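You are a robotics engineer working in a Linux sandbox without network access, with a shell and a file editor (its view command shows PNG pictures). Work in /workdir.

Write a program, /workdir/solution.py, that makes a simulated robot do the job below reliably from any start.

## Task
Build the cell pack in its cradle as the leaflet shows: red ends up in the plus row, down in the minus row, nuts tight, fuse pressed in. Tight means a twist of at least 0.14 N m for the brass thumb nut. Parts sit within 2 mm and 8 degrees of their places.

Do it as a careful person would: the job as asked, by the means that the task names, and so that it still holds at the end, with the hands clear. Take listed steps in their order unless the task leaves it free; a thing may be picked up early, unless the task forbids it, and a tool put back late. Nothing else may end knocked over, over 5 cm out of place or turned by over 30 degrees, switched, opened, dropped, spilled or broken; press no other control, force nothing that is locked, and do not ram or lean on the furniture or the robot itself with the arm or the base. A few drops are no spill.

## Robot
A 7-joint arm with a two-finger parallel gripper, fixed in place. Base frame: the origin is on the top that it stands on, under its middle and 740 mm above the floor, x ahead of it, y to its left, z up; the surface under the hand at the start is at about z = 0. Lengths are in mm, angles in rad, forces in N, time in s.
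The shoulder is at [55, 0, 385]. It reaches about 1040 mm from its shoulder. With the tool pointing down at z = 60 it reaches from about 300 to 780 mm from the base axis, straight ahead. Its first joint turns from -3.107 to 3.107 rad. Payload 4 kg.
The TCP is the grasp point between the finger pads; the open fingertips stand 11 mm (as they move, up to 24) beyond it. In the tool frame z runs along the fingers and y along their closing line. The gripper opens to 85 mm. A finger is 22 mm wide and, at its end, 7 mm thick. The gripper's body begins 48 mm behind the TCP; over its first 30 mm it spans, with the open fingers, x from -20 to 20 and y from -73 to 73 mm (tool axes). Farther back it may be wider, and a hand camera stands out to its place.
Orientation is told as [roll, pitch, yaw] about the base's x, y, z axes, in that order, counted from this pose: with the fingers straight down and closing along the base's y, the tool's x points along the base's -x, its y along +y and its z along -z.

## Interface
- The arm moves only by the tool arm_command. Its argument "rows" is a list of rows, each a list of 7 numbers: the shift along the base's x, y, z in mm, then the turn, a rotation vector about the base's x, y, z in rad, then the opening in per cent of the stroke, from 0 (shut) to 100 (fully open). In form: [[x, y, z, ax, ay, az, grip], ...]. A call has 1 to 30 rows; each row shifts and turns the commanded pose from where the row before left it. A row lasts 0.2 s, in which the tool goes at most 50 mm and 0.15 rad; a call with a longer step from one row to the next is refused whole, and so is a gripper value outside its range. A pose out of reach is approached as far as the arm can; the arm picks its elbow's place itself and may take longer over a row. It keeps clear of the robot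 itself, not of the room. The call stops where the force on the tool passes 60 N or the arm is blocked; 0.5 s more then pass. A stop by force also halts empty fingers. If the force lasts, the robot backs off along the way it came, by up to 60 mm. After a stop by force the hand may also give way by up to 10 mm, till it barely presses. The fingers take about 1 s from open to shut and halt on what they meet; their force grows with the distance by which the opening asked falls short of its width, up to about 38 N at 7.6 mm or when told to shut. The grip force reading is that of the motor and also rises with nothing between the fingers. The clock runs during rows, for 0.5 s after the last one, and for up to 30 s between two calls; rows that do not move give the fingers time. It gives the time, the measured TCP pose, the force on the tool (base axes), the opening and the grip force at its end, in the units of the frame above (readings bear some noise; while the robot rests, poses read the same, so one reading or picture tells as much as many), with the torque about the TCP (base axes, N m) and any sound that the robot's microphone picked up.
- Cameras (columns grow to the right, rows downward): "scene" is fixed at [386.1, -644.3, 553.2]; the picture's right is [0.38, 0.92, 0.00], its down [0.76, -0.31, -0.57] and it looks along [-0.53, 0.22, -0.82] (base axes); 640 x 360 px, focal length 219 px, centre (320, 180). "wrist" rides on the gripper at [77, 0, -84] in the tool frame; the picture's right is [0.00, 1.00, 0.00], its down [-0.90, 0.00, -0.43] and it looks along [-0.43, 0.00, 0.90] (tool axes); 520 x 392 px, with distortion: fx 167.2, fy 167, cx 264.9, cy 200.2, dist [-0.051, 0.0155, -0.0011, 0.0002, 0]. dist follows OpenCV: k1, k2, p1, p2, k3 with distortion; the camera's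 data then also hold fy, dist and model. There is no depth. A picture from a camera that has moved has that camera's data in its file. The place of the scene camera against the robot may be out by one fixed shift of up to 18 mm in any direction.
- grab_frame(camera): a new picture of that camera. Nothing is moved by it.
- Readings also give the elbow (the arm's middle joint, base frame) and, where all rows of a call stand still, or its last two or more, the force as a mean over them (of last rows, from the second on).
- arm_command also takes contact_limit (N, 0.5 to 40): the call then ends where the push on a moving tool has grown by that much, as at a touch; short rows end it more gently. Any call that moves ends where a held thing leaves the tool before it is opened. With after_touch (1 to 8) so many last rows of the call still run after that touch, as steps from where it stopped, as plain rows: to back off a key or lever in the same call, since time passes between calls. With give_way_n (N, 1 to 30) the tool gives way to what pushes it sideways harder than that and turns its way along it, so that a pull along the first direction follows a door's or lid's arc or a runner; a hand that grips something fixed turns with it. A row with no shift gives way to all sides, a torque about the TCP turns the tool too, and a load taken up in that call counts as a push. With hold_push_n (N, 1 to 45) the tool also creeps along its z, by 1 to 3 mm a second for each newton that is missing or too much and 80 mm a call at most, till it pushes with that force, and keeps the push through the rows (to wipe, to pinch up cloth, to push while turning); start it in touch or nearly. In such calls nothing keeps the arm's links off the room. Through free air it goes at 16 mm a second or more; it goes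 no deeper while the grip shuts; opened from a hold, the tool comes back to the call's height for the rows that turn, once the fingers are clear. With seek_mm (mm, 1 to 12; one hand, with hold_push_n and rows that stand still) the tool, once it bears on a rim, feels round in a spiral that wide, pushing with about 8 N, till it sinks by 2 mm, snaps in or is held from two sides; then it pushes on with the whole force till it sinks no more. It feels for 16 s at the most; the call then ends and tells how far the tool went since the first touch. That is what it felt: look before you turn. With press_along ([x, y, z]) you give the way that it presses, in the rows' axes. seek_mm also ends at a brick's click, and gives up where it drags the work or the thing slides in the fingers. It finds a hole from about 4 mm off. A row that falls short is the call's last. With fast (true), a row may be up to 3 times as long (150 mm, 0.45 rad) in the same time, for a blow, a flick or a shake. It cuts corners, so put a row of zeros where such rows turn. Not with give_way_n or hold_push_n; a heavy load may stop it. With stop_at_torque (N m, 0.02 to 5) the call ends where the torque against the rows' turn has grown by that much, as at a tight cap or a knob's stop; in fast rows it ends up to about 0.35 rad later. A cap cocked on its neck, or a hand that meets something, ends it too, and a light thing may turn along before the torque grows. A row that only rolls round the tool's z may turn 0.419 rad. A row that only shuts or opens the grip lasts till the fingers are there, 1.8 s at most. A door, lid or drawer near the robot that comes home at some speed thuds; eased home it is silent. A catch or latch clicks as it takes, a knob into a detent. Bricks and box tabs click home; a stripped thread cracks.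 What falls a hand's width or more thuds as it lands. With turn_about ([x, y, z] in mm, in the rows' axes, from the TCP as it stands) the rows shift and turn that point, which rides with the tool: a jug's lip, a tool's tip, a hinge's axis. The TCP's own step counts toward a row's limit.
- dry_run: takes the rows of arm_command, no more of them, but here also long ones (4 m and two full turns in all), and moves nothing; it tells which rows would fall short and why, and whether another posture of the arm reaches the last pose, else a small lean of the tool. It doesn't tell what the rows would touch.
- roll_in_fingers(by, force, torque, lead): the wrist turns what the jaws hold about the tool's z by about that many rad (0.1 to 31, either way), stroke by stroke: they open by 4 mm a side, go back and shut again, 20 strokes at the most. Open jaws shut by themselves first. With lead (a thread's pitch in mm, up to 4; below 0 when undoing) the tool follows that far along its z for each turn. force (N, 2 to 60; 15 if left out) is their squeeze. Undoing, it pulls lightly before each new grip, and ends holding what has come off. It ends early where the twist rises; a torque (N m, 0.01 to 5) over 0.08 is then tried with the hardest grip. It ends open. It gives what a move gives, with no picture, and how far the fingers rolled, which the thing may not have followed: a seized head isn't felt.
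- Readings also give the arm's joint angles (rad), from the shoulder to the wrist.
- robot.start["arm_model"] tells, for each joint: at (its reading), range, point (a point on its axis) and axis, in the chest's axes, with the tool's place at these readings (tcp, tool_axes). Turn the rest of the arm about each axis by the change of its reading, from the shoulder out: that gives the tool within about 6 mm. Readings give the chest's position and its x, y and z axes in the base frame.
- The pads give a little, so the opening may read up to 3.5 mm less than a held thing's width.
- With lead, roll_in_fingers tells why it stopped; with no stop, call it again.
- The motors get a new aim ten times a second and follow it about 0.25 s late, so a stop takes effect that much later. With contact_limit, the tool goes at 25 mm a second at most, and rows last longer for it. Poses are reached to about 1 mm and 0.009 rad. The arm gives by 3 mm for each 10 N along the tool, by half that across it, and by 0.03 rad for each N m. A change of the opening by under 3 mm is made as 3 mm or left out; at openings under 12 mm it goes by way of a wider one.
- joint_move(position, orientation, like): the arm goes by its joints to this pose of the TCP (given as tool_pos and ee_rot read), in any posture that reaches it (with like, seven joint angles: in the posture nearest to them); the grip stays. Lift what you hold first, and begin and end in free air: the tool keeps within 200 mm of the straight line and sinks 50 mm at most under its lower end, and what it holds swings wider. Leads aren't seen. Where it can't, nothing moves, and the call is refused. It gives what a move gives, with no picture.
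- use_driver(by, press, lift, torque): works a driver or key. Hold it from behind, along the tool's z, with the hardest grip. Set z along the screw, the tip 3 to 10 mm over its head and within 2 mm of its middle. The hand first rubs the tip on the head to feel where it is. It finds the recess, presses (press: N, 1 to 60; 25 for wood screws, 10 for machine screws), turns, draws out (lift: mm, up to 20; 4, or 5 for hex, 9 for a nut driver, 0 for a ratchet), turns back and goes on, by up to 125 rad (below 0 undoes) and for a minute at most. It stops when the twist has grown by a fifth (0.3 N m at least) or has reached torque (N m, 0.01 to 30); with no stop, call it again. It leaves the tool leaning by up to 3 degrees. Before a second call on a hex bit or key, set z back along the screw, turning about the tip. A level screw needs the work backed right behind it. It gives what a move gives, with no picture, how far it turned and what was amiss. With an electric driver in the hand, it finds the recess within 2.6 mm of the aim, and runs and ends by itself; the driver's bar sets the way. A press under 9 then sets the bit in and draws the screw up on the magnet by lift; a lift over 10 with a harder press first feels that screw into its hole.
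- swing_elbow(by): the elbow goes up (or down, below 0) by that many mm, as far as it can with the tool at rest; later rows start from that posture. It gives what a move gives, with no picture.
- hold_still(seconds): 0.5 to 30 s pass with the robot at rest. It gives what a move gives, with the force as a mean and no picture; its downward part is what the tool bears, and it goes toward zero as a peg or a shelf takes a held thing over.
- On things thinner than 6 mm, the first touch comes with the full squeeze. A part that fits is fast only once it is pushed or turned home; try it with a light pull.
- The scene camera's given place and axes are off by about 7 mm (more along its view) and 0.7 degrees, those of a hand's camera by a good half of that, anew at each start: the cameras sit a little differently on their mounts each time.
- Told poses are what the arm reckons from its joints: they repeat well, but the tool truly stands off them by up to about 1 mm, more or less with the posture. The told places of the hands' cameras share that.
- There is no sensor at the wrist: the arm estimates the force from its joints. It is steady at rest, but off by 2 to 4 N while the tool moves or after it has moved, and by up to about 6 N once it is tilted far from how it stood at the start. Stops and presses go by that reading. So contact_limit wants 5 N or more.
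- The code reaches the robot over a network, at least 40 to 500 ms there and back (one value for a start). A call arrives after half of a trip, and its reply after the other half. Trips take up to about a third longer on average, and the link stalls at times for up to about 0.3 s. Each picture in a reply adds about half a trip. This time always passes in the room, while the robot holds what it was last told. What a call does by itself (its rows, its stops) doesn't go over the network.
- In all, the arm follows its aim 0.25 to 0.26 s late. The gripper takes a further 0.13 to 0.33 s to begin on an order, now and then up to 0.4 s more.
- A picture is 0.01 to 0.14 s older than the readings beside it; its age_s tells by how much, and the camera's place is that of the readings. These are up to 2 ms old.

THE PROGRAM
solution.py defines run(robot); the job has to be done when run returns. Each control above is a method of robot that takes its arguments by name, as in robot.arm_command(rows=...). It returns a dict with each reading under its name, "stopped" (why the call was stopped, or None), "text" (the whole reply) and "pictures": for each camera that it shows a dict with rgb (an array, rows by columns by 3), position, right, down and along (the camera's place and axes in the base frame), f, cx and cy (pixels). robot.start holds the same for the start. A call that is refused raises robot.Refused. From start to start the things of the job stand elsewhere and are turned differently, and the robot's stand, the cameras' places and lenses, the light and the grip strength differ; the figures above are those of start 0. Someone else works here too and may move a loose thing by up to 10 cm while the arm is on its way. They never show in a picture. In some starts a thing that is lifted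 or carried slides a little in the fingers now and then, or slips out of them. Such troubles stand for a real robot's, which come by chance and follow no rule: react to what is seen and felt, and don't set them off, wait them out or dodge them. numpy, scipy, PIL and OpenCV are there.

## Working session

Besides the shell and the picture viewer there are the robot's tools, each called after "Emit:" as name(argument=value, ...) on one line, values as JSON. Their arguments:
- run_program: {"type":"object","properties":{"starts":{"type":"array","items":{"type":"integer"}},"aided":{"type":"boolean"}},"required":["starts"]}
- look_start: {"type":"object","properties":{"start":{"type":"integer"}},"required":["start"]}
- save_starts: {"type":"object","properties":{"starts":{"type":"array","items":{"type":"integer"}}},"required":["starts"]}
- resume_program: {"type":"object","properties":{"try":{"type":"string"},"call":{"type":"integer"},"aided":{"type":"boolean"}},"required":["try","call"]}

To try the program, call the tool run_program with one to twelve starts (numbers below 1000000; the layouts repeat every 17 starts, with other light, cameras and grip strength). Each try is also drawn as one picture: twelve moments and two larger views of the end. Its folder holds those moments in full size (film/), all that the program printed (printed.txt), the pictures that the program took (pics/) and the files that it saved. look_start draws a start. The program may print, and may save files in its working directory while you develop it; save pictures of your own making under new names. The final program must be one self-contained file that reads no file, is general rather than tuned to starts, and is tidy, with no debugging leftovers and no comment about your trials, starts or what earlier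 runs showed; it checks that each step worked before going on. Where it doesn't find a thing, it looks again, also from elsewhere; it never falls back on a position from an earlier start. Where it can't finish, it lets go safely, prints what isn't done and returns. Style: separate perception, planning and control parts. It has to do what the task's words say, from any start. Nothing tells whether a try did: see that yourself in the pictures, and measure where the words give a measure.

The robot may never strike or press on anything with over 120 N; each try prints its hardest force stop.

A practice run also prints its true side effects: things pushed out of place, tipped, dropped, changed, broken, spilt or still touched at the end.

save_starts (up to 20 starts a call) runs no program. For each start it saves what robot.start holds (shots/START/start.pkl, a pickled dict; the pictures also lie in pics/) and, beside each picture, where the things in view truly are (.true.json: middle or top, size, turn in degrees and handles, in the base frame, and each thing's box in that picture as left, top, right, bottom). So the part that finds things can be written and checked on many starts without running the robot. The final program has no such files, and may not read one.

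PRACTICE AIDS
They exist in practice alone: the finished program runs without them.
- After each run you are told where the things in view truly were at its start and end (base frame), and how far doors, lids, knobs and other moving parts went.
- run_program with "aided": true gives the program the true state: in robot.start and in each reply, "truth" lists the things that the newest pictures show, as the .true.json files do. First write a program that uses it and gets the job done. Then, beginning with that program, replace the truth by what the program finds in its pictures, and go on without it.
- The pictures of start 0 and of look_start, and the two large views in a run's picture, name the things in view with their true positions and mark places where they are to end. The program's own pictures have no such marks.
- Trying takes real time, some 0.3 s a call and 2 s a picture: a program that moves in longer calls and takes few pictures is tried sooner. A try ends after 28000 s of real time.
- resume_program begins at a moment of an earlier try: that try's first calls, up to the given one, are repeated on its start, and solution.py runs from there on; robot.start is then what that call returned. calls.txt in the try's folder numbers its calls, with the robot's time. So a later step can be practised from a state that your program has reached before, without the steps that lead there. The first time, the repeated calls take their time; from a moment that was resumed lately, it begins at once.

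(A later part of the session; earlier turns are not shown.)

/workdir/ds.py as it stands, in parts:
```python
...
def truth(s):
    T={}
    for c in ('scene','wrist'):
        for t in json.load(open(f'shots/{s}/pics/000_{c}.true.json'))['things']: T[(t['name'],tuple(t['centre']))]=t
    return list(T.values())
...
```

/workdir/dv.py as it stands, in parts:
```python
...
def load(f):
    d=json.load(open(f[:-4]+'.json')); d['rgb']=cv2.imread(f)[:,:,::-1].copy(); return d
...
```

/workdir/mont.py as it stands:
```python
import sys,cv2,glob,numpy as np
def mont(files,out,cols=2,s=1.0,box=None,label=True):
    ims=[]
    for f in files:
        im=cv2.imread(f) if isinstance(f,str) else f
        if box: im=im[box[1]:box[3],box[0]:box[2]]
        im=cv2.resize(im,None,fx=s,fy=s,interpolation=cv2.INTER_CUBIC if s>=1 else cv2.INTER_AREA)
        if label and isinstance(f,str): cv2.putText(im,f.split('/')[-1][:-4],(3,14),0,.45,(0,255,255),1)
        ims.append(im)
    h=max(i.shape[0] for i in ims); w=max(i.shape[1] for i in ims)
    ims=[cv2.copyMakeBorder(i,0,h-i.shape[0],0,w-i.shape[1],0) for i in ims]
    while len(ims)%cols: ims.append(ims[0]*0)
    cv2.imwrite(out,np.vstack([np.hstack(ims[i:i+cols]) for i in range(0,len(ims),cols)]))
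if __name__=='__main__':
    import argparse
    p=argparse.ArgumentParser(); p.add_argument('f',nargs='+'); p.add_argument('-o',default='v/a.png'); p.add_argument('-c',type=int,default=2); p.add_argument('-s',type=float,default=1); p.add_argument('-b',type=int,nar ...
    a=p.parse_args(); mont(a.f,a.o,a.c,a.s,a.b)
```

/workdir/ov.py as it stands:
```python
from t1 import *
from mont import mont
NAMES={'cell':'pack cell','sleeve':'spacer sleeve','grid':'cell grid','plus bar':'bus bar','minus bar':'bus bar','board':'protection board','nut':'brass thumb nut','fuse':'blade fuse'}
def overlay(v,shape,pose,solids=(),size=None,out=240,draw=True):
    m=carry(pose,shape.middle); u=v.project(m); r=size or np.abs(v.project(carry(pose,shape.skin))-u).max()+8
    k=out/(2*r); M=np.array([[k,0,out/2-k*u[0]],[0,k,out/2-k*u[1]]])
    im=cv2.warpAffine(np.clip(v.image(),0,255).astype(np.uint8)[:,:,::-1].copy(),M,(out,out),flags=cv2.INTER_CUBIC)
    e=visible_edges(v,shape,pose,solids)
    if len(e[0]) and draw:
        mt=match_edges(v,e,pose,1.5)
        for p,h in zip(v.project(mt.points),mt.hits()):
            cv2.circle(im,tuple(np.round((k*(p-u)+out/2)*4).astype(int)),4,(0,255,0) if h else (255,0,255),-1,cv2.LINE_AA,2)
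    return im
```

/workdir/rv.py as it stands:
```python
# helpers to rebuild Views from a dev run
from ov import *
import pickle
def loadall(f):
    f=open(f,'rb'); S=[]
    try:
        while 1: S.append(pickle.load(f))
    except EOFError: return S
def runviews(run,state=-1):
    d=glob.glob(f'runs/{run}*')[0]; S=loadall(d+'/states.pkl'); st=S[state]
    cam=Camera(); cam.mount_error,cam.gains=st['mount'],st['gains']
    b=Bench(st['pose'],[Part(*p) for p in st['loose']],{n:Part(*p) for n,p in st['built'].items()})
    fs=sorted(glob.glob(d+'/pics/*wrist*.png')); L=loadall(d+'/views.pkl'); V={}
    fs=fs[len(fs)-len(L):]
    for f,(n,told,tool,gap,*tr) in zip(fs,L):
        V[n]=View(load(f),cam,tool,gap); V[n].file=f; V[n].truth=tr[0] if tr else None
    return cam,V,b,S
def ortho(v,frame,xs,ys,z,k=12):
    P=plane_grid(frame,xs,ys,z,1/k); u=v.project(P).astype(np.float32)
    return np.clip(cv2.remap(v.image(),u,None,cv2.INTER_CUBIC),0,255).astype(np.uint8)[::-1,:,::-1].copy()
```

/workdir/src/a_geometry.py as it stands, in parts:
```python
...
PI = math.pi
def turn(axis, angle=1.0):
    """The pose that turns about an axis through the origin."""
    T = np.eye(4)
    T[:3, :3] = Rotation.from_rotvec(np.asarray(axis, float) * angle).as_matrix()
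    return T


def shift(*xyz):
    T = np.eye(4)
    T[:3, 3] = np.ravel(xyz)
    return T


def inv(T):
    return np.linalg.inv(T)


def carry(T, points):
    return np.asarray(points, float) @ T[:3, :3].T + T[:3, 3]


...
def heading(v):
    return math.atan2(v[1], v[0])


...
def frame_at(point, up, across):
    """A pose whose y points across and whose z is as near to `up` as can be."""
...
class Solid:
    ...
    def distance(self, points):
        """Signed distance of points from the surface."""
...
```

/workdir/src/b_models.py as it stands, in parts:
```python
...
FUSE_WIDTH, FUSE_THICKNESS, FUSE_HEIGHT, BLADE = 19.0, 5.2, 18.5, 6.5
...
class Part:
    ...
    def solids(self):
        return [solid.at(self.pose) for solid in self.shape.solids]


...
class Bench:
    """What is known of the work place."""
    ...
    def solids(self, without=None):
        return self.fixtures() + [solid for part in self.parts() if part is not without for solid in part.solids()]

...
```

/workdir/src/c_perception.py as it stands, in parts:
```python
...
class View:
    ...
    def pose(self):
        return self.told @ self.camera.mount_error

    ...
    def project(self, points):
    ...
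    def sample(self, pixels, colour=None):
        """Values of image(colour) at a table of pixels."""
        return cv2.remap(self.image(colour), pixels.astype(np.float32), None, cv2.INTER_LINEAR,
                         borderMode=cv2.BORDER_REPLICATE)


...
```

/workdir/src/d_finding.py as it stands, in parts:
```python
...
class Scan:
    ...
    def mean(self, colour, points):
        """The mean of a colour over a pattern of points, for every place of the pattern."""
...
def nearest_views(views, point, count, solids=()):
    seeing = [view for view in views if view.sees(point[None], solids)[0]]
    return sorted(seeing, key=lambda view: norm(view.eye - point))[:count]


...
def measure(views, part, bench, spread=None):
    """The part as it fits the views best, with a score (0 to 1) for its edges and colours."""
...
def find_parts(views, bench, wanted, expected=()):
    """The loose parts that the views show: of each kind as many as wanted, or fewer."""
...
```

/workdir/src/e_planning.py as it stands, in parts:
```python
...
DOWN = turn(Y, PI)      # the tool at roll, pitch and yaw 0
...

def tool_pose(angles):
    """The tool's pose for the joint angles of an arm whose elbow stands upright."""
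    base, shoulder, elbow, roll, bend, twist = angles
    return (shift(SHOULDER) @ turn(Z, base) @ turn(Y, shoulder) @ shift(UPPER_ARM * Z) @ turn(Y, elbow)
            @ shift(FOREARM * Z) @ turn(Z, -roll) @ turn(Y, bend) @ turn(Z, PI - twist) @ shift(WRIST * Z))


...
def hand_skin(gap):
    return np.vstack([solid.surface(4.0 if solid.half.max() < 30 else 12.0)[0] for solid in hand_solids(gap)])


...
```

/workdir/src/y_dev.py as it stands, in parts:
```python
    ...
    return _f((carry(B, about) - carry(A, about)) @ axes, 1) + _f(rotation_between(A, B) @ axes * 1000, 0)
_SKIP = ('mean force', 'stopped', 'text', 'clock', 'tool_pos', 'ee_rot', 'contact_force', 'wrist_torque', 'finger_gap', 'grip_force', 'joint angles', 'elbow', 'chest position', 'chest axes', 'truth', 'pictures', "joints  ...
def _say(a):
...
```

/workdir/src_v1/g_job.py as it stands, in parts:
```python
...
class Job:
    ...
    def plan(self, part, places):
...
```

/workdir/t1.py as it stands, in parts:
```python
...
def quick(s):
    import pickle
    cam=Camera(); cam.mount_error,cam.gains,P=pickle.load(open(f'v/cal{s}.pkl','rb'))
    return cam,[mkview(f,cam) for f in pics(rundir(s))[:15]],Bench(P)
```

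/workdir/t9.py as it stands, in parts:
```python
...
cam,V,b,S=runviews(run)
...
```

```bash
cd /workdir && cat > s1.py <<'E'
import re,glob,numpy as np
R=[]
for f in sorted(glob.glob('runs/019*/log.txt')):
    L=open(f).read().split('\n'); plan=''
    for i,l in enumerate(L):
        if l.startswith('PLAN'): plan=l[5:18]
        if l.startswith('hand') and 'true' in L[i+1]:
            a=[np.array(x.split(),float) for x in re.findall(r'\[([^\]]*)\]',l)]; b=[np.array(x.split(),float) for x in re.findall(r'\[([^\]]*)\]',L[i+1])]
            R.append((plan,a[0],a[2],b[0],b[1]))
ok=[r for r in R if abs(r[1][2])<1.5 and abs(r[4][2])<1.5]
A=np.array([r[1] for r in ok]); B=np.array([r[4] for r in ok]); S=np.array([r[2] for r in ok]); W=np.array([r[3] for r in ok])
print(len(ok))
for k in range(2): print('tool',k,'corr',np.corrcoef(A[:,k],B[:,k])[0,1],'rms true',np.sqrt((B[:,k]**2).mean()),'rms resid',np.sqrt(((B-A)[:,k]**2).mean()), 'mean',A[:,k].mean(),B[:,k].mean())
E
python s1.py; cat t9.py; cat ds.py; cat t1.py | head -40
```

```text
42
tool 0 corr 0.6997938007250212 rms true 0.7092920682590762 rms resid 0.5244044240850757 mean 0.05714285714285715 0.11666666666666667
tool 1 corr 0.2518065059281706 rms true 0.37384743514153573 rms resid 0.48279937665166683 mean 0.12857142857142856 -0.18333333333333335
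# t9.py RUN x y z lo hi [size]: crops round a point from the nearest views between calls lo..hi
from rv import *
run=sys.argv[1]; p=np.array(list(map(float,sys.argv[2:5]))); lo,hi=map(int,sys.argv[5:7]); size=float(sys.argv[7]) if len(sys.argv)>7 else 70
cam,V,b,S=runviews(run)
vs=nearest_views([v for n,v in V.items() if lo<=n<=hi],p,6); ims=[]
for v in vs:
    u=v.project(p); r=size*167/norm(v.eye-p); k=330/(2*r); M=np.array([[k,0,165-k*u[0]],[0,k,165-k*u[1]]])
    ims.append(cv2.warpAffine(np.clip(v.image(),0,255).astype(np.uint8)[:,:,::-1].copy(),M,(330,330),flags=cv2.INTER_CUBIC))
mont(ims,'v/a.png',3)
from dv import *
def rundir(s): return (glob.glob(f'runs/00[789]_start{s}'))[0]
def truth(s):
    T={}
    for c in ('scene','wrist'):
        for t in json.load(open(f'shots/{s}/pics/000_{c}.true.json'))['things']: T[(t['name'],tuple(t['centre']))]=t
    return list(T.values())
def cradle(s):
    m=[t for t in truth(s) if t['name']=='protection board'][0]
    yaw=np.radians(m['yaw']+5); return np.array(m['centre'])*[1,1,0]-Rot.from_euler('z',yaw).apply([175,130,0]),yaw
import sys,time,importlib
from ds import *
for _f in sorted(glob.glob('src/[a-x]_*.py')): exec(compile(open(_f).read(),_f,'exec'))
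def note(*a,**k): pass
NOM=CAMERA_IN_TOOL@turn(Z,PI/2)
def mkview(f,cam,gap=85):
    d=load(f); A=np.array([d['right'],d['down'],d['along']]).T; T=np.eye(4); T[:3,:3]=Rotation.from_matrix(A).as_matrix(); T[:3,3]=d['position']
    return View(d,cam,T@inv(NOM),gap)
def setup(s,verbose=True):
    cam=Camera(); vs=[mkview(f,cam) for f in pics(rundir(s))[:15]]
    c,yaw=cradle(s); out=[]
    for v in vs[:3] if verbose else vs[2:3]:
        balance_colours(cam,[v]); r=locate_cradle(v)
        out.append(None if r is None else (np.round(r[0][:2,3]-c[:2]).tolist(),round(float(np.degrees(wrap(math.atan2(r[0][1,0],r[0][0,0])-yaw)))),round(float(r[1]),2)))
    b=Bench(r[0]); balance_colours(cam,vs[2:],b)
    b.pose=centre_mount(cam,vs[3],vs[13])
    sh=calibrate(cam,vs[2:],b)
    if verbose: print(s,out,'cal %.2f'%sh,np.round(b.pose[:2,3]-c[:2],2),'%.4f'%wrap(math.atan2(b.pose[1,0],b.pose[0,0])-yaw),np.round(cam.mount_error[:3,3],1),np.round(rotation_between(np.eye(4),cam.mount_error),4))
    return cam,vs,b
if __name__=='__main__':
    for s in range(17):
        t=time.time(); setup(s)
    print(time.time()-t)
def quick(s):
    import pickle
    cam=Camera(); cam.mount_error,cam.gains,P=pickle.load(open(f'v/cal{s}.pkl','rb'))
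    return cam,[mkview(f,cam) for f in pics(rundir(s))[:15]],Bench(P)
```

```bash
cd /workdir && cat > tfu.py <<'E'
from rv import *
from ds import truth
ims=[]; DATA=[]
for s in range(17):
    cam,vs,b=quick(s)
    T=[t for t in truth(s) if 'fuse' in t['name']]
    P=[p for p in find_parts(vs[2:],b,Counter(fuse=1))]
    if not P: print(s,'none'); continue
    p=P[0]; near=nearest_views(vs[2:],p.middle,6)
    print(s,np.round(p.middle),'%.0f'%np.degrees(heading(p.pose[:3,0])),'y up %.0f'%p.pose[2,1],[(t['centre'],t['yaw']) for t in T][:1])
    DATA.append((s,p.pose,T[:1]))
    up=p.pose[:3,1]*np.sign(p.pose[2,1]); fr=frame_at(p.middle,up,p.pose[:3,2]); fr[:3,3]=carry(p.pose,12.5*Z)
    row=[ortho(v,fr,(-20,20),(-20,20),0,3) for v in near[:4]]
    while len(row)<4: row.append(row[0]*0)
    im=np.hstack(row); cv2.putText(im,str(s),(2,12),0,.45,(0,0,255),1); ims.append(im)
mont(ims,'v/a.png',3); pickle.dump(DATA,open('v/fuse.pkl','wb'))
E
time python tfu.py
```

```text
0 [ 170. -739.   13.] 94 y up 1 []
1 [ 200. -718.   13.] 123 y up 1 []
2 [803. 274.   3.] 164 y up 1 []
3 [565. 286.  13.] -32 y up 1 []
4 [638. 185.  13.] 13 y up 1 []
5 [634. 177.  13.] -171 y up 1 []
6 [651. 190.  13.] -1 y up 1 []
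7 [681. 217.  13.] 171 y up 1 []
8 [741. 271.  13.] 9 y up 1 []
9 [615. 200.  13.] -44 y up 1 []
10 [738. 262.   8.] -167 y up 1 []
11 [639. 136.   3.] 135 y up 1 []
12 [474. 295.  13.] 108 y up 1 []
13 [654.  94.   6.] 43 y up 1 []
14 [ 506. -269.   13.] 161 y up 1 []
15 [608.  33.   3.] -39 y up 1 []
16 [771. 214.  13.] -106 y up 1 []
real	0m14.479s
user	0m20.480s
sys	0m0.337s
```

View /workdir/v/a.png

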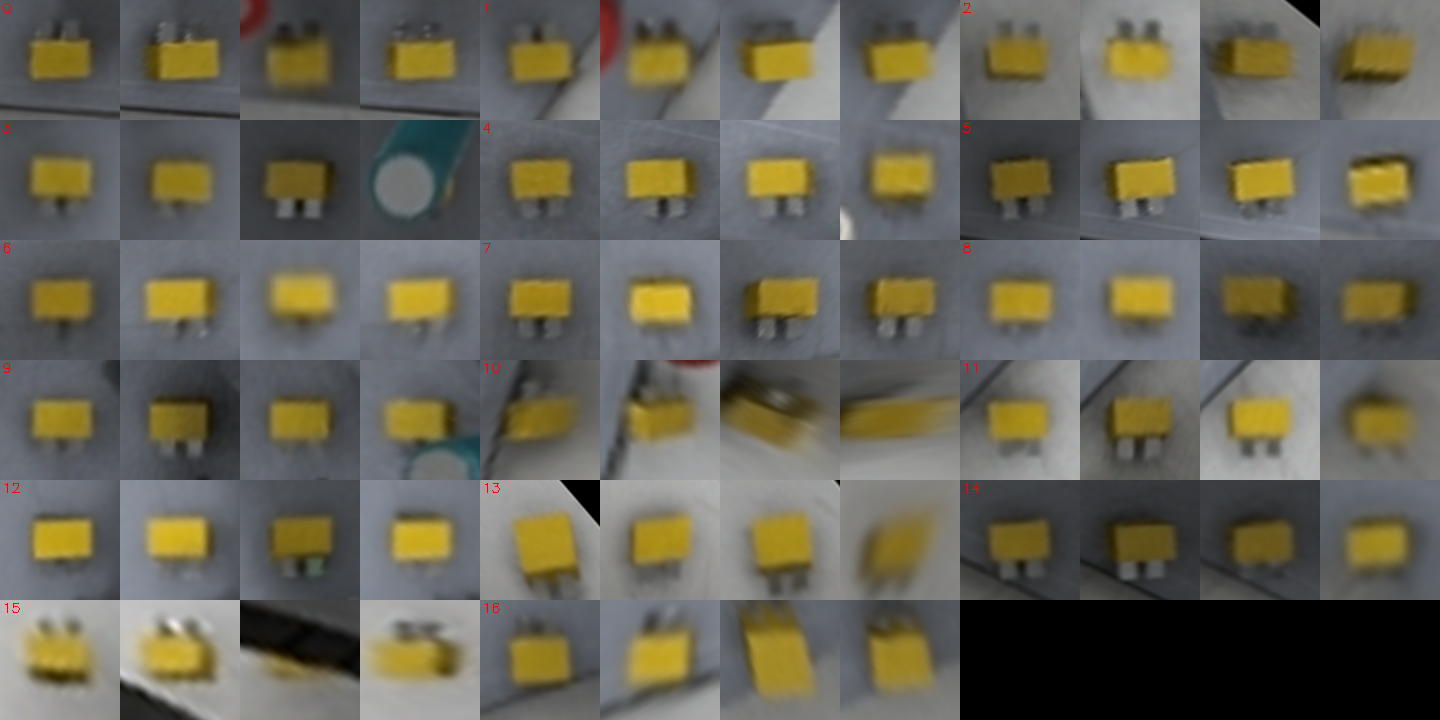

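```bash
cd /workdir && cat > tfu2.py <<'E'
from rv import *
def ev(views,pose):
    spots = carry(pose, [[(x, 0, z) for z in (1.5, 3, 4.5)] for x in (-9,-4.6, 0, 4.6,9)])
    out=[]
    for view in views:
        l=view.sample(view.project(spots)).mean((1,2))
        def both(a,b): return min(abs(a),abs(b))*(a*b>0)
        out.append((both(l[1]-l[2],l[3]-l[2]),both(l[1]-l[0],l[3]-l[4])))
    return np.mean(out,0)
def ev2(views,pose):
    spots = carry(pose, [[(x, 0, z) for z in (1.5, 3, 4.5)] for x in np.arange(-8,9)])
    out=[]
    for view in views:
        l=view.sample(view.project(spots)).mean((1,2))
        d=np.abs(np.diff(l)); out.append(min(d[:8].sum(),d[8:].sum()))
    return np.mean(out)
flip=lambda p:p@shift((BLADE + FUSE_HEIGHT) * Z) @ turn(Y, PI)
for s,pose,_ in pickle.load(open('v/fuse.pkl','rb')):
    cam,vs,b=quick(s)
    if s in (0,1,2,10,15,16): pose=flip(pose)
    near=nearest_views(vs[2:],pose[:3,3],3)
    print(s,np.round(ev(near,pose),1),np.round(ev(near,flip(pose)),1),'%.1f %.1f'%(ev2(near,pose),ev2(near,flip(pose))))
for run,lo,hi in (('019_start15',493,499),('019_start15',542,548),('017_start5',0,0)):
    cam,V,b,S=runviews(run)
    for st in S:
        if st['name']=='fuse':
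            p=[Part(*p) for p in st['loose']][0]; ns=[n for n in V if n>st['call']][:4]
            p=measure([V[n] for n in ns[:3]],p,Bench(b.pose))
            for near in ([V[n] for n in ns[:3]],[V[ns[3]]]):
                print(run,ns,'%.0f'%np.degrees(heading(p.pose[:3,2])),np.round(ev(near,p.pose),1),np.round(ev(near,flip(p.pose)),1),'%.1f %.1f'%(ev2(near,p.pose),ev2(near,flip(p.pose))))
E
python tfu2.py; python mont.py runs/019_start15/ov049[4-9]_insp*.png runs/019_start15/ov0507_hand.png runs/019_start15/ov054[3-8]_insp*.png runs/019_start15/ov0555_hand.png -c 4
```

```text
0 [15.   7.2] [0.  1.2] 35.7 5.1
1 [13.6  6.1] [0.  3.9] 33.2 16.7
2 [18.5 22.3] [0.5 0. ] 44.2 7.8
3 [39.3 15.1] [0.  1.9] 56.1 4.6
4 [26.4  9. ] [1.1 1.7] 39.5 6.7
5 [34.8 11. ] [0.5 1.6] 47.9 5.8
6 [19.   1.5] [1.  2.1] 27.0 4.1
7 [31.4  7.3] [0.8 2.8] 40.8 6.3
8 [3.8 9.7] [0.4 2.4] 17.6 4.4
9 [25.6  6.3] [0.3 0. ] 37.1 5.9
10 [5.4 0. ] [0.9 0.1] 21.1 9.7
11 [31.9 31.1] [0. 1.] 68.4 19.6
12 [18.5  3.1] [0.  0.5] 32.3 7.3
13 [2.1 3.8] [2.  8.4] 11.2 9.0
14 [34.5 19.8] [1.2 3.9] 50.5 4.8
15 [28.8 31.4] [2.2 1.6] 57.5 11.1
16 [4.3 2.5] [2.3 4.6] 13.0 7.9
019_start15 [495, 497, 499, 502] -131 [1.  4.3] [18.5 20.6] 12.5 48.5
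019_start15 [495, 497, 499, 502] -131 [0.  4.4] [ 2.6 35.2] 10.1 41.4
019_start15 [544, 546, 548, 550] 49 [58.2 58.5] [2.1 6.1] 127.3 14.1
019_start15 [544, 546, 548, 550] 49 [1.2 6.3] [0.8 9.8] 16.4 11.1
019_start15 [495, 497, 499, 502] -131 [1.  4.3] [18.5 20.6] 12.5 48.5
019_start15 [495, 497, 499, 502] -131 [0.  4.4] [ 2.6 35.2] 10.1 41.4
019_start15 [544, 546, 548, 550] 49 [58.2 58.5] [2.1 6.1] 127.3 14.1
019_start15 [544, 546, 548, 550] 49 [1.2 6.3] [0.8 9.8] 16.4 11.1
017_start5 [288, 290, 292, 294] 104 [75.9 47.1] [0.3 3.1] 128.8 6.3
017_start5 [288, 290, 292, 294] 104 [26.4  0. ] [1.7 5. ] 44.0 5.6
```

View /workdir/v/a.png

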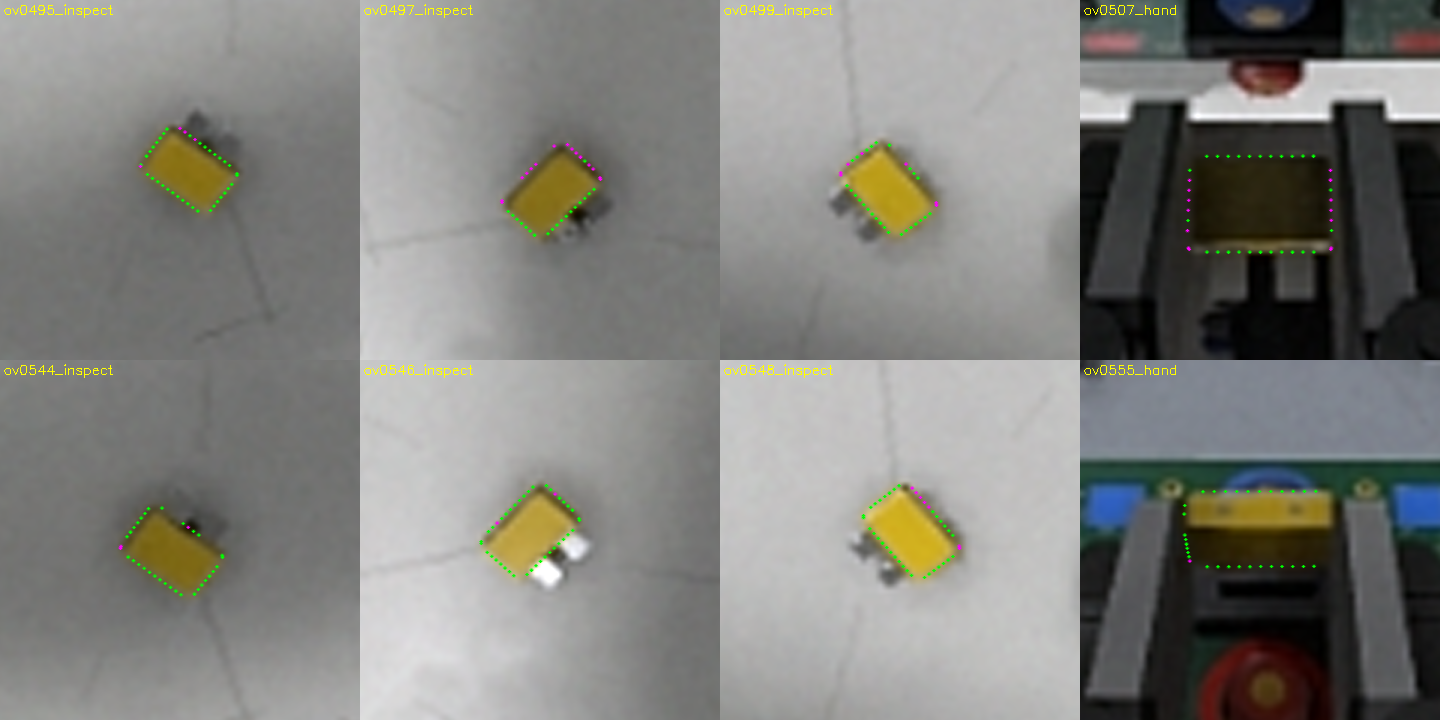

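```bash
cd /workdir && grep "^11[2-6] \|^36[5-9] " runs/019_start0/replies.txt | cut -c1-620; grep "^17[5-7] " runs/019_start15/replies.txt | cut -c1-620; cat > s2.py <<'E'
from rv import *
import ast
def reply(run,n):
    for l in open(glob.glob(f'runs/{run}*')[0]+'/replies.txt'):
        if l.startswith(f'{n} '): return ast.literal_eval(l[l.index('} {')+2:])
def toolof(r): return shift(r["tool_pos"]) @ turn(Rotation.from_euler("xyz", r["ee_rot"]).as_rotvec()) @ DOWN
if __name__=='__main__':
  for run,n in (('019_start0',115),('019_start0',368),('019_start15',177)):
    cam,V,b,S=runviews(run); st=[s for s in S if s['call']<n][-1]
    b=Bench(st['pose'],[Part(*p) for p in st['loose']],{k:Part(*p) for k,p in st['built'].items()})
    r=reply(run,n); T=toolof(r); sk=carry(T,hand_skin(round(r['finger_gap'])))
    d=sorted([(round(s.distance(sk).min(),1),np.round(s.pose[:3,3]).tolist(),np.round(carry(inv(T),sk[s.distance(sk).argmin()])).tolist()) for s in b.solids()])[:4]
    print(run,n,d)
E
python s2.py
```

```text
112 arm_command {'rows': 30} {'stopped': None, 'clock': 210.1, 'tool_pos': [192.3, -259.2, 144.4], 'ee_rot': [0.008, -0.873, 0.122], 'contact_force': [-1.4, 0.7, 1.9], 'wrist_torque': [0.04, -0.01, -0.17], 'finger_gap': 24.8, 'grip_force': 0.1, 'joint angles': [-2.491, 1.11, -0.817, 2.295, -0.159, 0.365, -0.979], 'elbow': [-243.0, -220.8, 576.0], "joints allow a turn about the tool's z of": [3.142, -5.585]}
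113 arm_command {'rows': 1} {'stopped': None, 'clock': 210.8, 'tool_pos': [192.4, -258.9, 144.4], 'ee_rot': [0.005, -0.873, 0.127], 'contact_force': [-1.4, 0.7, 1.9], 'wrist_torque': [0.03, -0.01, -0.18], 'finger_gap': 24.8, 'grip_force': 0.0, 'joint angles': [-2.491, 1.11, -0.817, 2.295, -0.157, 0.363, -0.977], 'elbow': [-243.0, -220.8, 576.0], "joints allow a turn about the tool's z of": [3.142, -5.585]}
115 arm_command {'rows': 16, 'contact_limit': 9} {'stopped': "stopped in row 7: the force on the tool changed by as much as was asked; the commanded pose now lies on the row's line, as far along as the tool got", 'clock': 214.2, 'tool_pos': [191.9, -258.0, 91.2], 'ee_rot': [-0.012, -0.878, 0.131], 'contact_force': [-2.1, 0.1, 3.3], 'wrist_torque': [-0.07, -0.21, 0.0], 'finger_gap': 24.8, 'grip_force': 0.0, 'joint angles': [-2.47, 1.262, -0.731, 2.272, -0.113, 0.257, -0.899], 'elbow': [-257.0, -242.8, 517.0], "joints allow a turn about the tool's z of": [3.316, -5.411], 'stopped in row 7': "the force on the tool c
116 arm_command {'rows': 2} {'stopped': None, 'clock': 215.6, 'tool_pos': [191.1, -258.8, 91.5], 'ee_rot': [-0.007, -0.869, 0.119], 'contact_force': [-1.3, 1.1, 2.5], 'mean force': [-1.44, 0.75, 2.52], 'wrist_torque': [-0.13, -0.07, -0.04], 'finger_gap': 30.8, 'grip_force': 0.1, 'joint angles': [-2.468, 1.255, -0.731, 2.278, -0.119, 0.248, -0.904], 'elbow': [-256.2, -242.8, 519.8], "joints allow a turn about the tool's z of": [3.316, -5.411]}
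366 arm_command {'rows': 19} {'stopped': None, 'clock': 767.6, 'tool_pos': [320.3, -341.5, 142.7], 'ee_rot': [-0.196, 0.429, 1.731], 'contact_force': [0.0, 0.6, -0.2], 'wrist_torque': [0.06, -0.16, 0.0], 'finger_gap': 70.0, 'grip_force': 0.0, 'joint angles': [-1.593, 0.941, -1.033, 2.351, 2.035, 0.845, -2.323], 'elbow': [44.0, -335.9, 637.0], "joints allow a turn about the tool's z of": [0.873, -6.283]}
368 arm_command {'rows': 17, 'contact_limit': 9} {'stopped': "stopped in row 17: the force on the tool changed by as much as was asked; the commanded pose now lies on the row's line, as far along as the tool got", 'clock': 773.4, 'tool_pos': [324.5, -341.3, 42.2], 'ee_rot': [-0.182, 0.431, 1.73], 'contact_force': [-0.2, 0.3, 0.8], 'wrist_torque': [0.09, -0.02, 0.0], 'finger_gap': 70.0, 'grip_force': 0.1, 'joint angles': [-1.51, 1.269, -0.897, 2.325, 2.347, 1.058, -2.477], 'elbow': [77.0, -400.1, 515.0], "joints allow a turn about the tool's z of": [1.396, -6.283], 'stopped in row 17': "the force on the tool chang
369 arm_command {'rows': 2} {'stopped': None, 'clock': 774.8, 'tool_pos': [324.4, -341.3, 42.2], 'ee_rot': [-0.182, 0.431, 1.73], 'contact_force': [-0.8, -0.1, 0.1], 'mean force': [-0.66, 0.03, 0.35], 'wrist_torque': [0.04, -0.08, 0.01], 'finger_gap': 75.9, 'grip_force': 0.1, 'joint angles': [-1.51, 1.269, -0.897, 2.325, 2.347, 1.056, -2.477], 'elbow': [77.0, -400.1, 515.0], "joints allow a turn about the tool's z of": [1.396, -6.283]}
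175 arm_command {'rows': 21} {'stopped': None, 'clock': 391.9, 'tool_pos': [397.5, 271.1, 142.6], 'ee_rot': [-0.003, 0.161, 3.129], 'contact_force': [-0.9, -0.6, -0.4], 'wrist_torque': [0.1, -0.16, 0.29], 'finger_gap': 24.8, 'grip_force': 0.0, 'joint angles': [0.52, 0.66, -0.328, 2.014, 0.721, 0.478, -1.426], 'elbow': [285.0, 122.1, 717.9], "joints allow a turn about the tool's z of": [3.316, -4.887]}
177 arm_command {'rows': 13, 'contact_limit': 9} {'stopped': "stopped in row 10: the force on the tool changed by as much as was asked; the commanded pose now lies on the row's line, as far along as the tool got", 'clock': 395.4, 'tool_pos': [399.2, 270.7, 98.9], 'ee_rot': [-0.002, 0.161, 3.131], 'contact_force': [-1.6, 0.0, -0.6], 'wrist_torque': [0.16, -0.12, 0.19], 'finger_gap': 24.8, 'grip_force': 0.0, 'joint angles': [0.588, 0.754, -0.227, 2.028, 0.822, 0.363, -1.529], 'elbow': [302.0, 154.0, 692.8], "joints allow a turn about the tool's z of": [3.491, -5.061], 'stopped in row 10': "the force on the tool cha
019_start0 115 [(np.float64(1.0), [209.0, -286.0, 47.0], [7.0, -20.0, 24.0]), (np.float64(27.5), [220.0, -254.0, 33.0], [11.0, 12.0, 24.0]), (np.float64(41.2), [230.0, -266.0, 18.0], [11.0, 20.0, 24.0]), (np.float64(48.5), [209.0, -286.0, 15.0], [11.0, -20.0, 24.0])]
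019_start0 368 [(np.float64(4.3), [255.0, -431.0, 19.0], [7.0, 42.0, 13.0]), (np.float64(6.0), [305.0, -431.0, 2.0], [-11.0, 42.0, 16.0]), (np.float64(6.5), [338.0, -382.0, 19.0], [-11.0, 35.0, 16.0]), (np.float64(9.1), [255.0, -373.0, 50.0], [13.0, 67.0, -31.0])]
019_start15 177 [(np.float64(1.8), [414.0, 240.0, 76.0], [11.0, 20.0, 24.0]), (np.float64(2.0), [391.0, 240.0, 76.0], [-11.0, 20.0, 20.0]), (np.float64(2.4), [391.0, 240.0, 44.0], [-11.0, 20.0, 24.0]), (np.float64(3.0), [391.0, 270.0, 53.0], [-11.0, 13.0, 20.0])]
```

```bash
cd /workdir && cat > s1.py <<'E'
import re,glob,numpy as np
R=[]
for f in sorted(glob.glob('runs/019*/log.txt')):
    L=open(f).read().split('\n'); plan=''
    for i,l in enumerate(L):
        if l.startswith('PLAN'): plan=l; insp=any(x.startswith('inspect') for x in L[i-3:i])
        if l.startswith('hover') and 'true' in L[i+1] and float(l.split()[2])>0.42:
            a=[np.array(x.split(),float) for x in re.findall(r'\[([^\]]*)\]',l)]; b=[np.array(x.split(),float) for x in re.findall(r'\[([^\]]*)\]',L[i+1])]
            R.append((f,insp,float(plan.split('tilt')[1].split()[0])>0.3,b[0][:2]+a[0][:2],b[0][:2]))
for insp in (0,1):
  for tl in (0,1):
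    r=[x for x in R if x[1]==insp and x[2]==tl]
    if r: print('inspected',insp,'tilted',tl,len(r),'rms before',np.sqrt(np.mean([x[3]**2 for x in r],0)).round(2),'after hover',np.sqrt(np.mean([x[4]**2 for x in r],0)).round(2))
for f in sorted(set(x[0] for x in R)):
    r=[x for x in R if x[0]==f and not x[2]]; print(f,np.mean([x[3] for x in r],0).round(2),np.std([x[3] for x in r],0).round(2),np.mean([x[4] for x in r],0).round(2),np.std([x[4] for x in r],0).round(2))
E
python s1.py; cat > s3.py <<'E'
from rv import *
cam,V,b,S=runviews('019_start15')
C=dict(loadall('runs/019_start15/cands.pkl'))
for k,p,s in sorted(C[168],key=lambda c:-c[2]):
    if k=='cell' and s>0.3: print(np.round(Part(k,p).middle,1),np.round(p[:3,2],2),round(s,2))
print([(t['centre'],t['tilt']) for t in V[168].truth if 'cell' in t['name'].split()[-1] and abs(t['centre'][0]-414)<5])
E
python s3.py;  python t9.py 019_start15 414 270 70 144 170 50
```

```text
inspected 0 tilted 0 28 rms before [0.41 0.33] after hover [0.37 0.4 ]
inspected 0 tilted 1 3 rms before [0.26 0.41] after hover [0.42 0.56]
inspected 1 tilted 0 20 rms before [1.26 0.51] after hover [1.45 0.49]
inspected 1 tilted 1 10 rms before [0.94 0.67] after hover [1.93 0.95]
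runs/019_start0/log.txt [0.44 0.36] [0.27 0.4 ] [0.26 0.24] [0.2  0.41]
runs/019_start15/log.txt [-0.18  0.23] [1.19 0.34] [-0.23  0.31] [1.38 0.37]
runs/019_start3/log.txt [ 0.31 -0.13] [0.28 0.22] [ 0.25 -0.07] [0.39 0.27]
[345.3 270.7  49.5] [ 0.  0. -1.] 0.8
[345.8 241.   47.9] [ 0.01 -0.    1.  ] 0.76
[392.7 240.2  48.2] [-0.03  0.02  1.  ] 0.75
[368.9 240.4  48.6] [0.   0.01 1.  ] 0.74
[413.5 240.7  47.4] [0.02 0.01 1.  ] 0.68
[366.6 270.2  49.6] [ 0.04 -0.   -1.  ] 0.68
[341.2 243.8  47.8] [ 0.16 -0.1   0.98] 0.67
[414.5 270.7  43.8] [ 0.31  0.02 -0.95] 0.6
[359.1 239.8  50.3] [-0.44  0.04  0.9 ] 0.59
[413.6 270.6  43.5] [ 0.25  0.   -0.97] 0.58
[381.  239.4  49.4] [-0.41  0.04  0.91] 0.57
[355.7 240.2  49.1] [0.49 0.   0.87] 0.57
[387.6 270.5  50.1] [ 0.14  0.01 -0.99] 0.56
[404.  239.6  48.5] [-0.41  0.03  0.91] 0.55
[418.1 235.1  48.2] [-0.12  0.2   0.97] 0.55
[360.6 268.7  41.9] [ 0.49  0.   -0.87] 0.53
[422.1 239.1  47.3] [-0.27  0.06  0.96] 0.53
[422.2 245.6  48. ] [-0.28 -0.16  0.95] 0.53
[341.3 234.6  48.3] [0.16 0.21 0.97] 0.51
[413.1 270.5  46. ] [ 0.17  0.06 -0.98] 0.51
[352.5 239.2  40. ] [-0.53  0.05 -0.85] 0.5
[345.7 240.9  42.5] [-0.02 -0.   -1.  ] 0.49
[387.1 271.8  39.2] [ 0.41 -0.1  -0.91] 0.49
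[388.3 271.6  42.1] [-0.1  -0.09 -0.99] 0.48
[355.5 274.8  36.3] [ 0.42  0.18 -0.89] 0.48
[352.2 242.6  30.4] [0.87 0.24 0.43] 0.47
[350.5 240.3  31.6] [-0.88  0.05 -0.47] 0.46
[406.2 241.8  18.6] [ 0.99 -0.16 -0.03] 0.45
[344.9 240.4  38.8] [0.15 0.06 0.99] 0.42
[414.7 270.   59.2] [-0.    0.05 -1.  ] 0.42
[413.7 269.6  58.4] [-0.03  0.05 -1.  ] 0.4
[357.7 247.1  61.5] [-0.12  0.06  0.99] 0.39
[396.1 241.7  40.6] [0.28 0.07 0.96] 0.39
[401.9 243.3  36.5] [-0.93  0.2   0.31] 0.39
[340.7 493.9  29.7] [ 0.08 -0.01 -1.  ] 0.38
[340.7 493.9  29.7] [ 0.08 -0.01 -1.  ] 0.38
[354.9 265.6  30.1] [ 0.79 -0.51  0.34] 0.37
[362.  245.   27.8] [ 0.87  0.24 -0.42] 0.36
[385.5 242.   29.8] [-0.87  0.26 -0.42] 0.34
[353.3 237.6  43.9] [0.1  0.01 1.  ] 0.34
[403.4 245.6  25.7] [-0.8   0.41 -0.44] 0.34
[402.  265.6  35.5] [-0.91 -0.34 -0.23] 0.33
[378.6 242.3  33.9] [-0.86  0.23  0.45] 0.33
[354.3 246.7  21.9] [-0.98 -0.19  0.07] 0.32
[397.2 271.4  31.6] [ 0.98  0.01 -0.18] 0.32
[358.8 264.6  31. ] [ 0.79 -0.38 -0.48] 0.32
[410.7 271.7  41.2] [-0.3   0.1  -0.95] 0.31
[379.8 252.   62.7] [-0.06 -0.1  -0.99] 0.3
[([414.0, 241.0, 49.0], 0), ([410.0, 271.0, 57.0], 162)]
```

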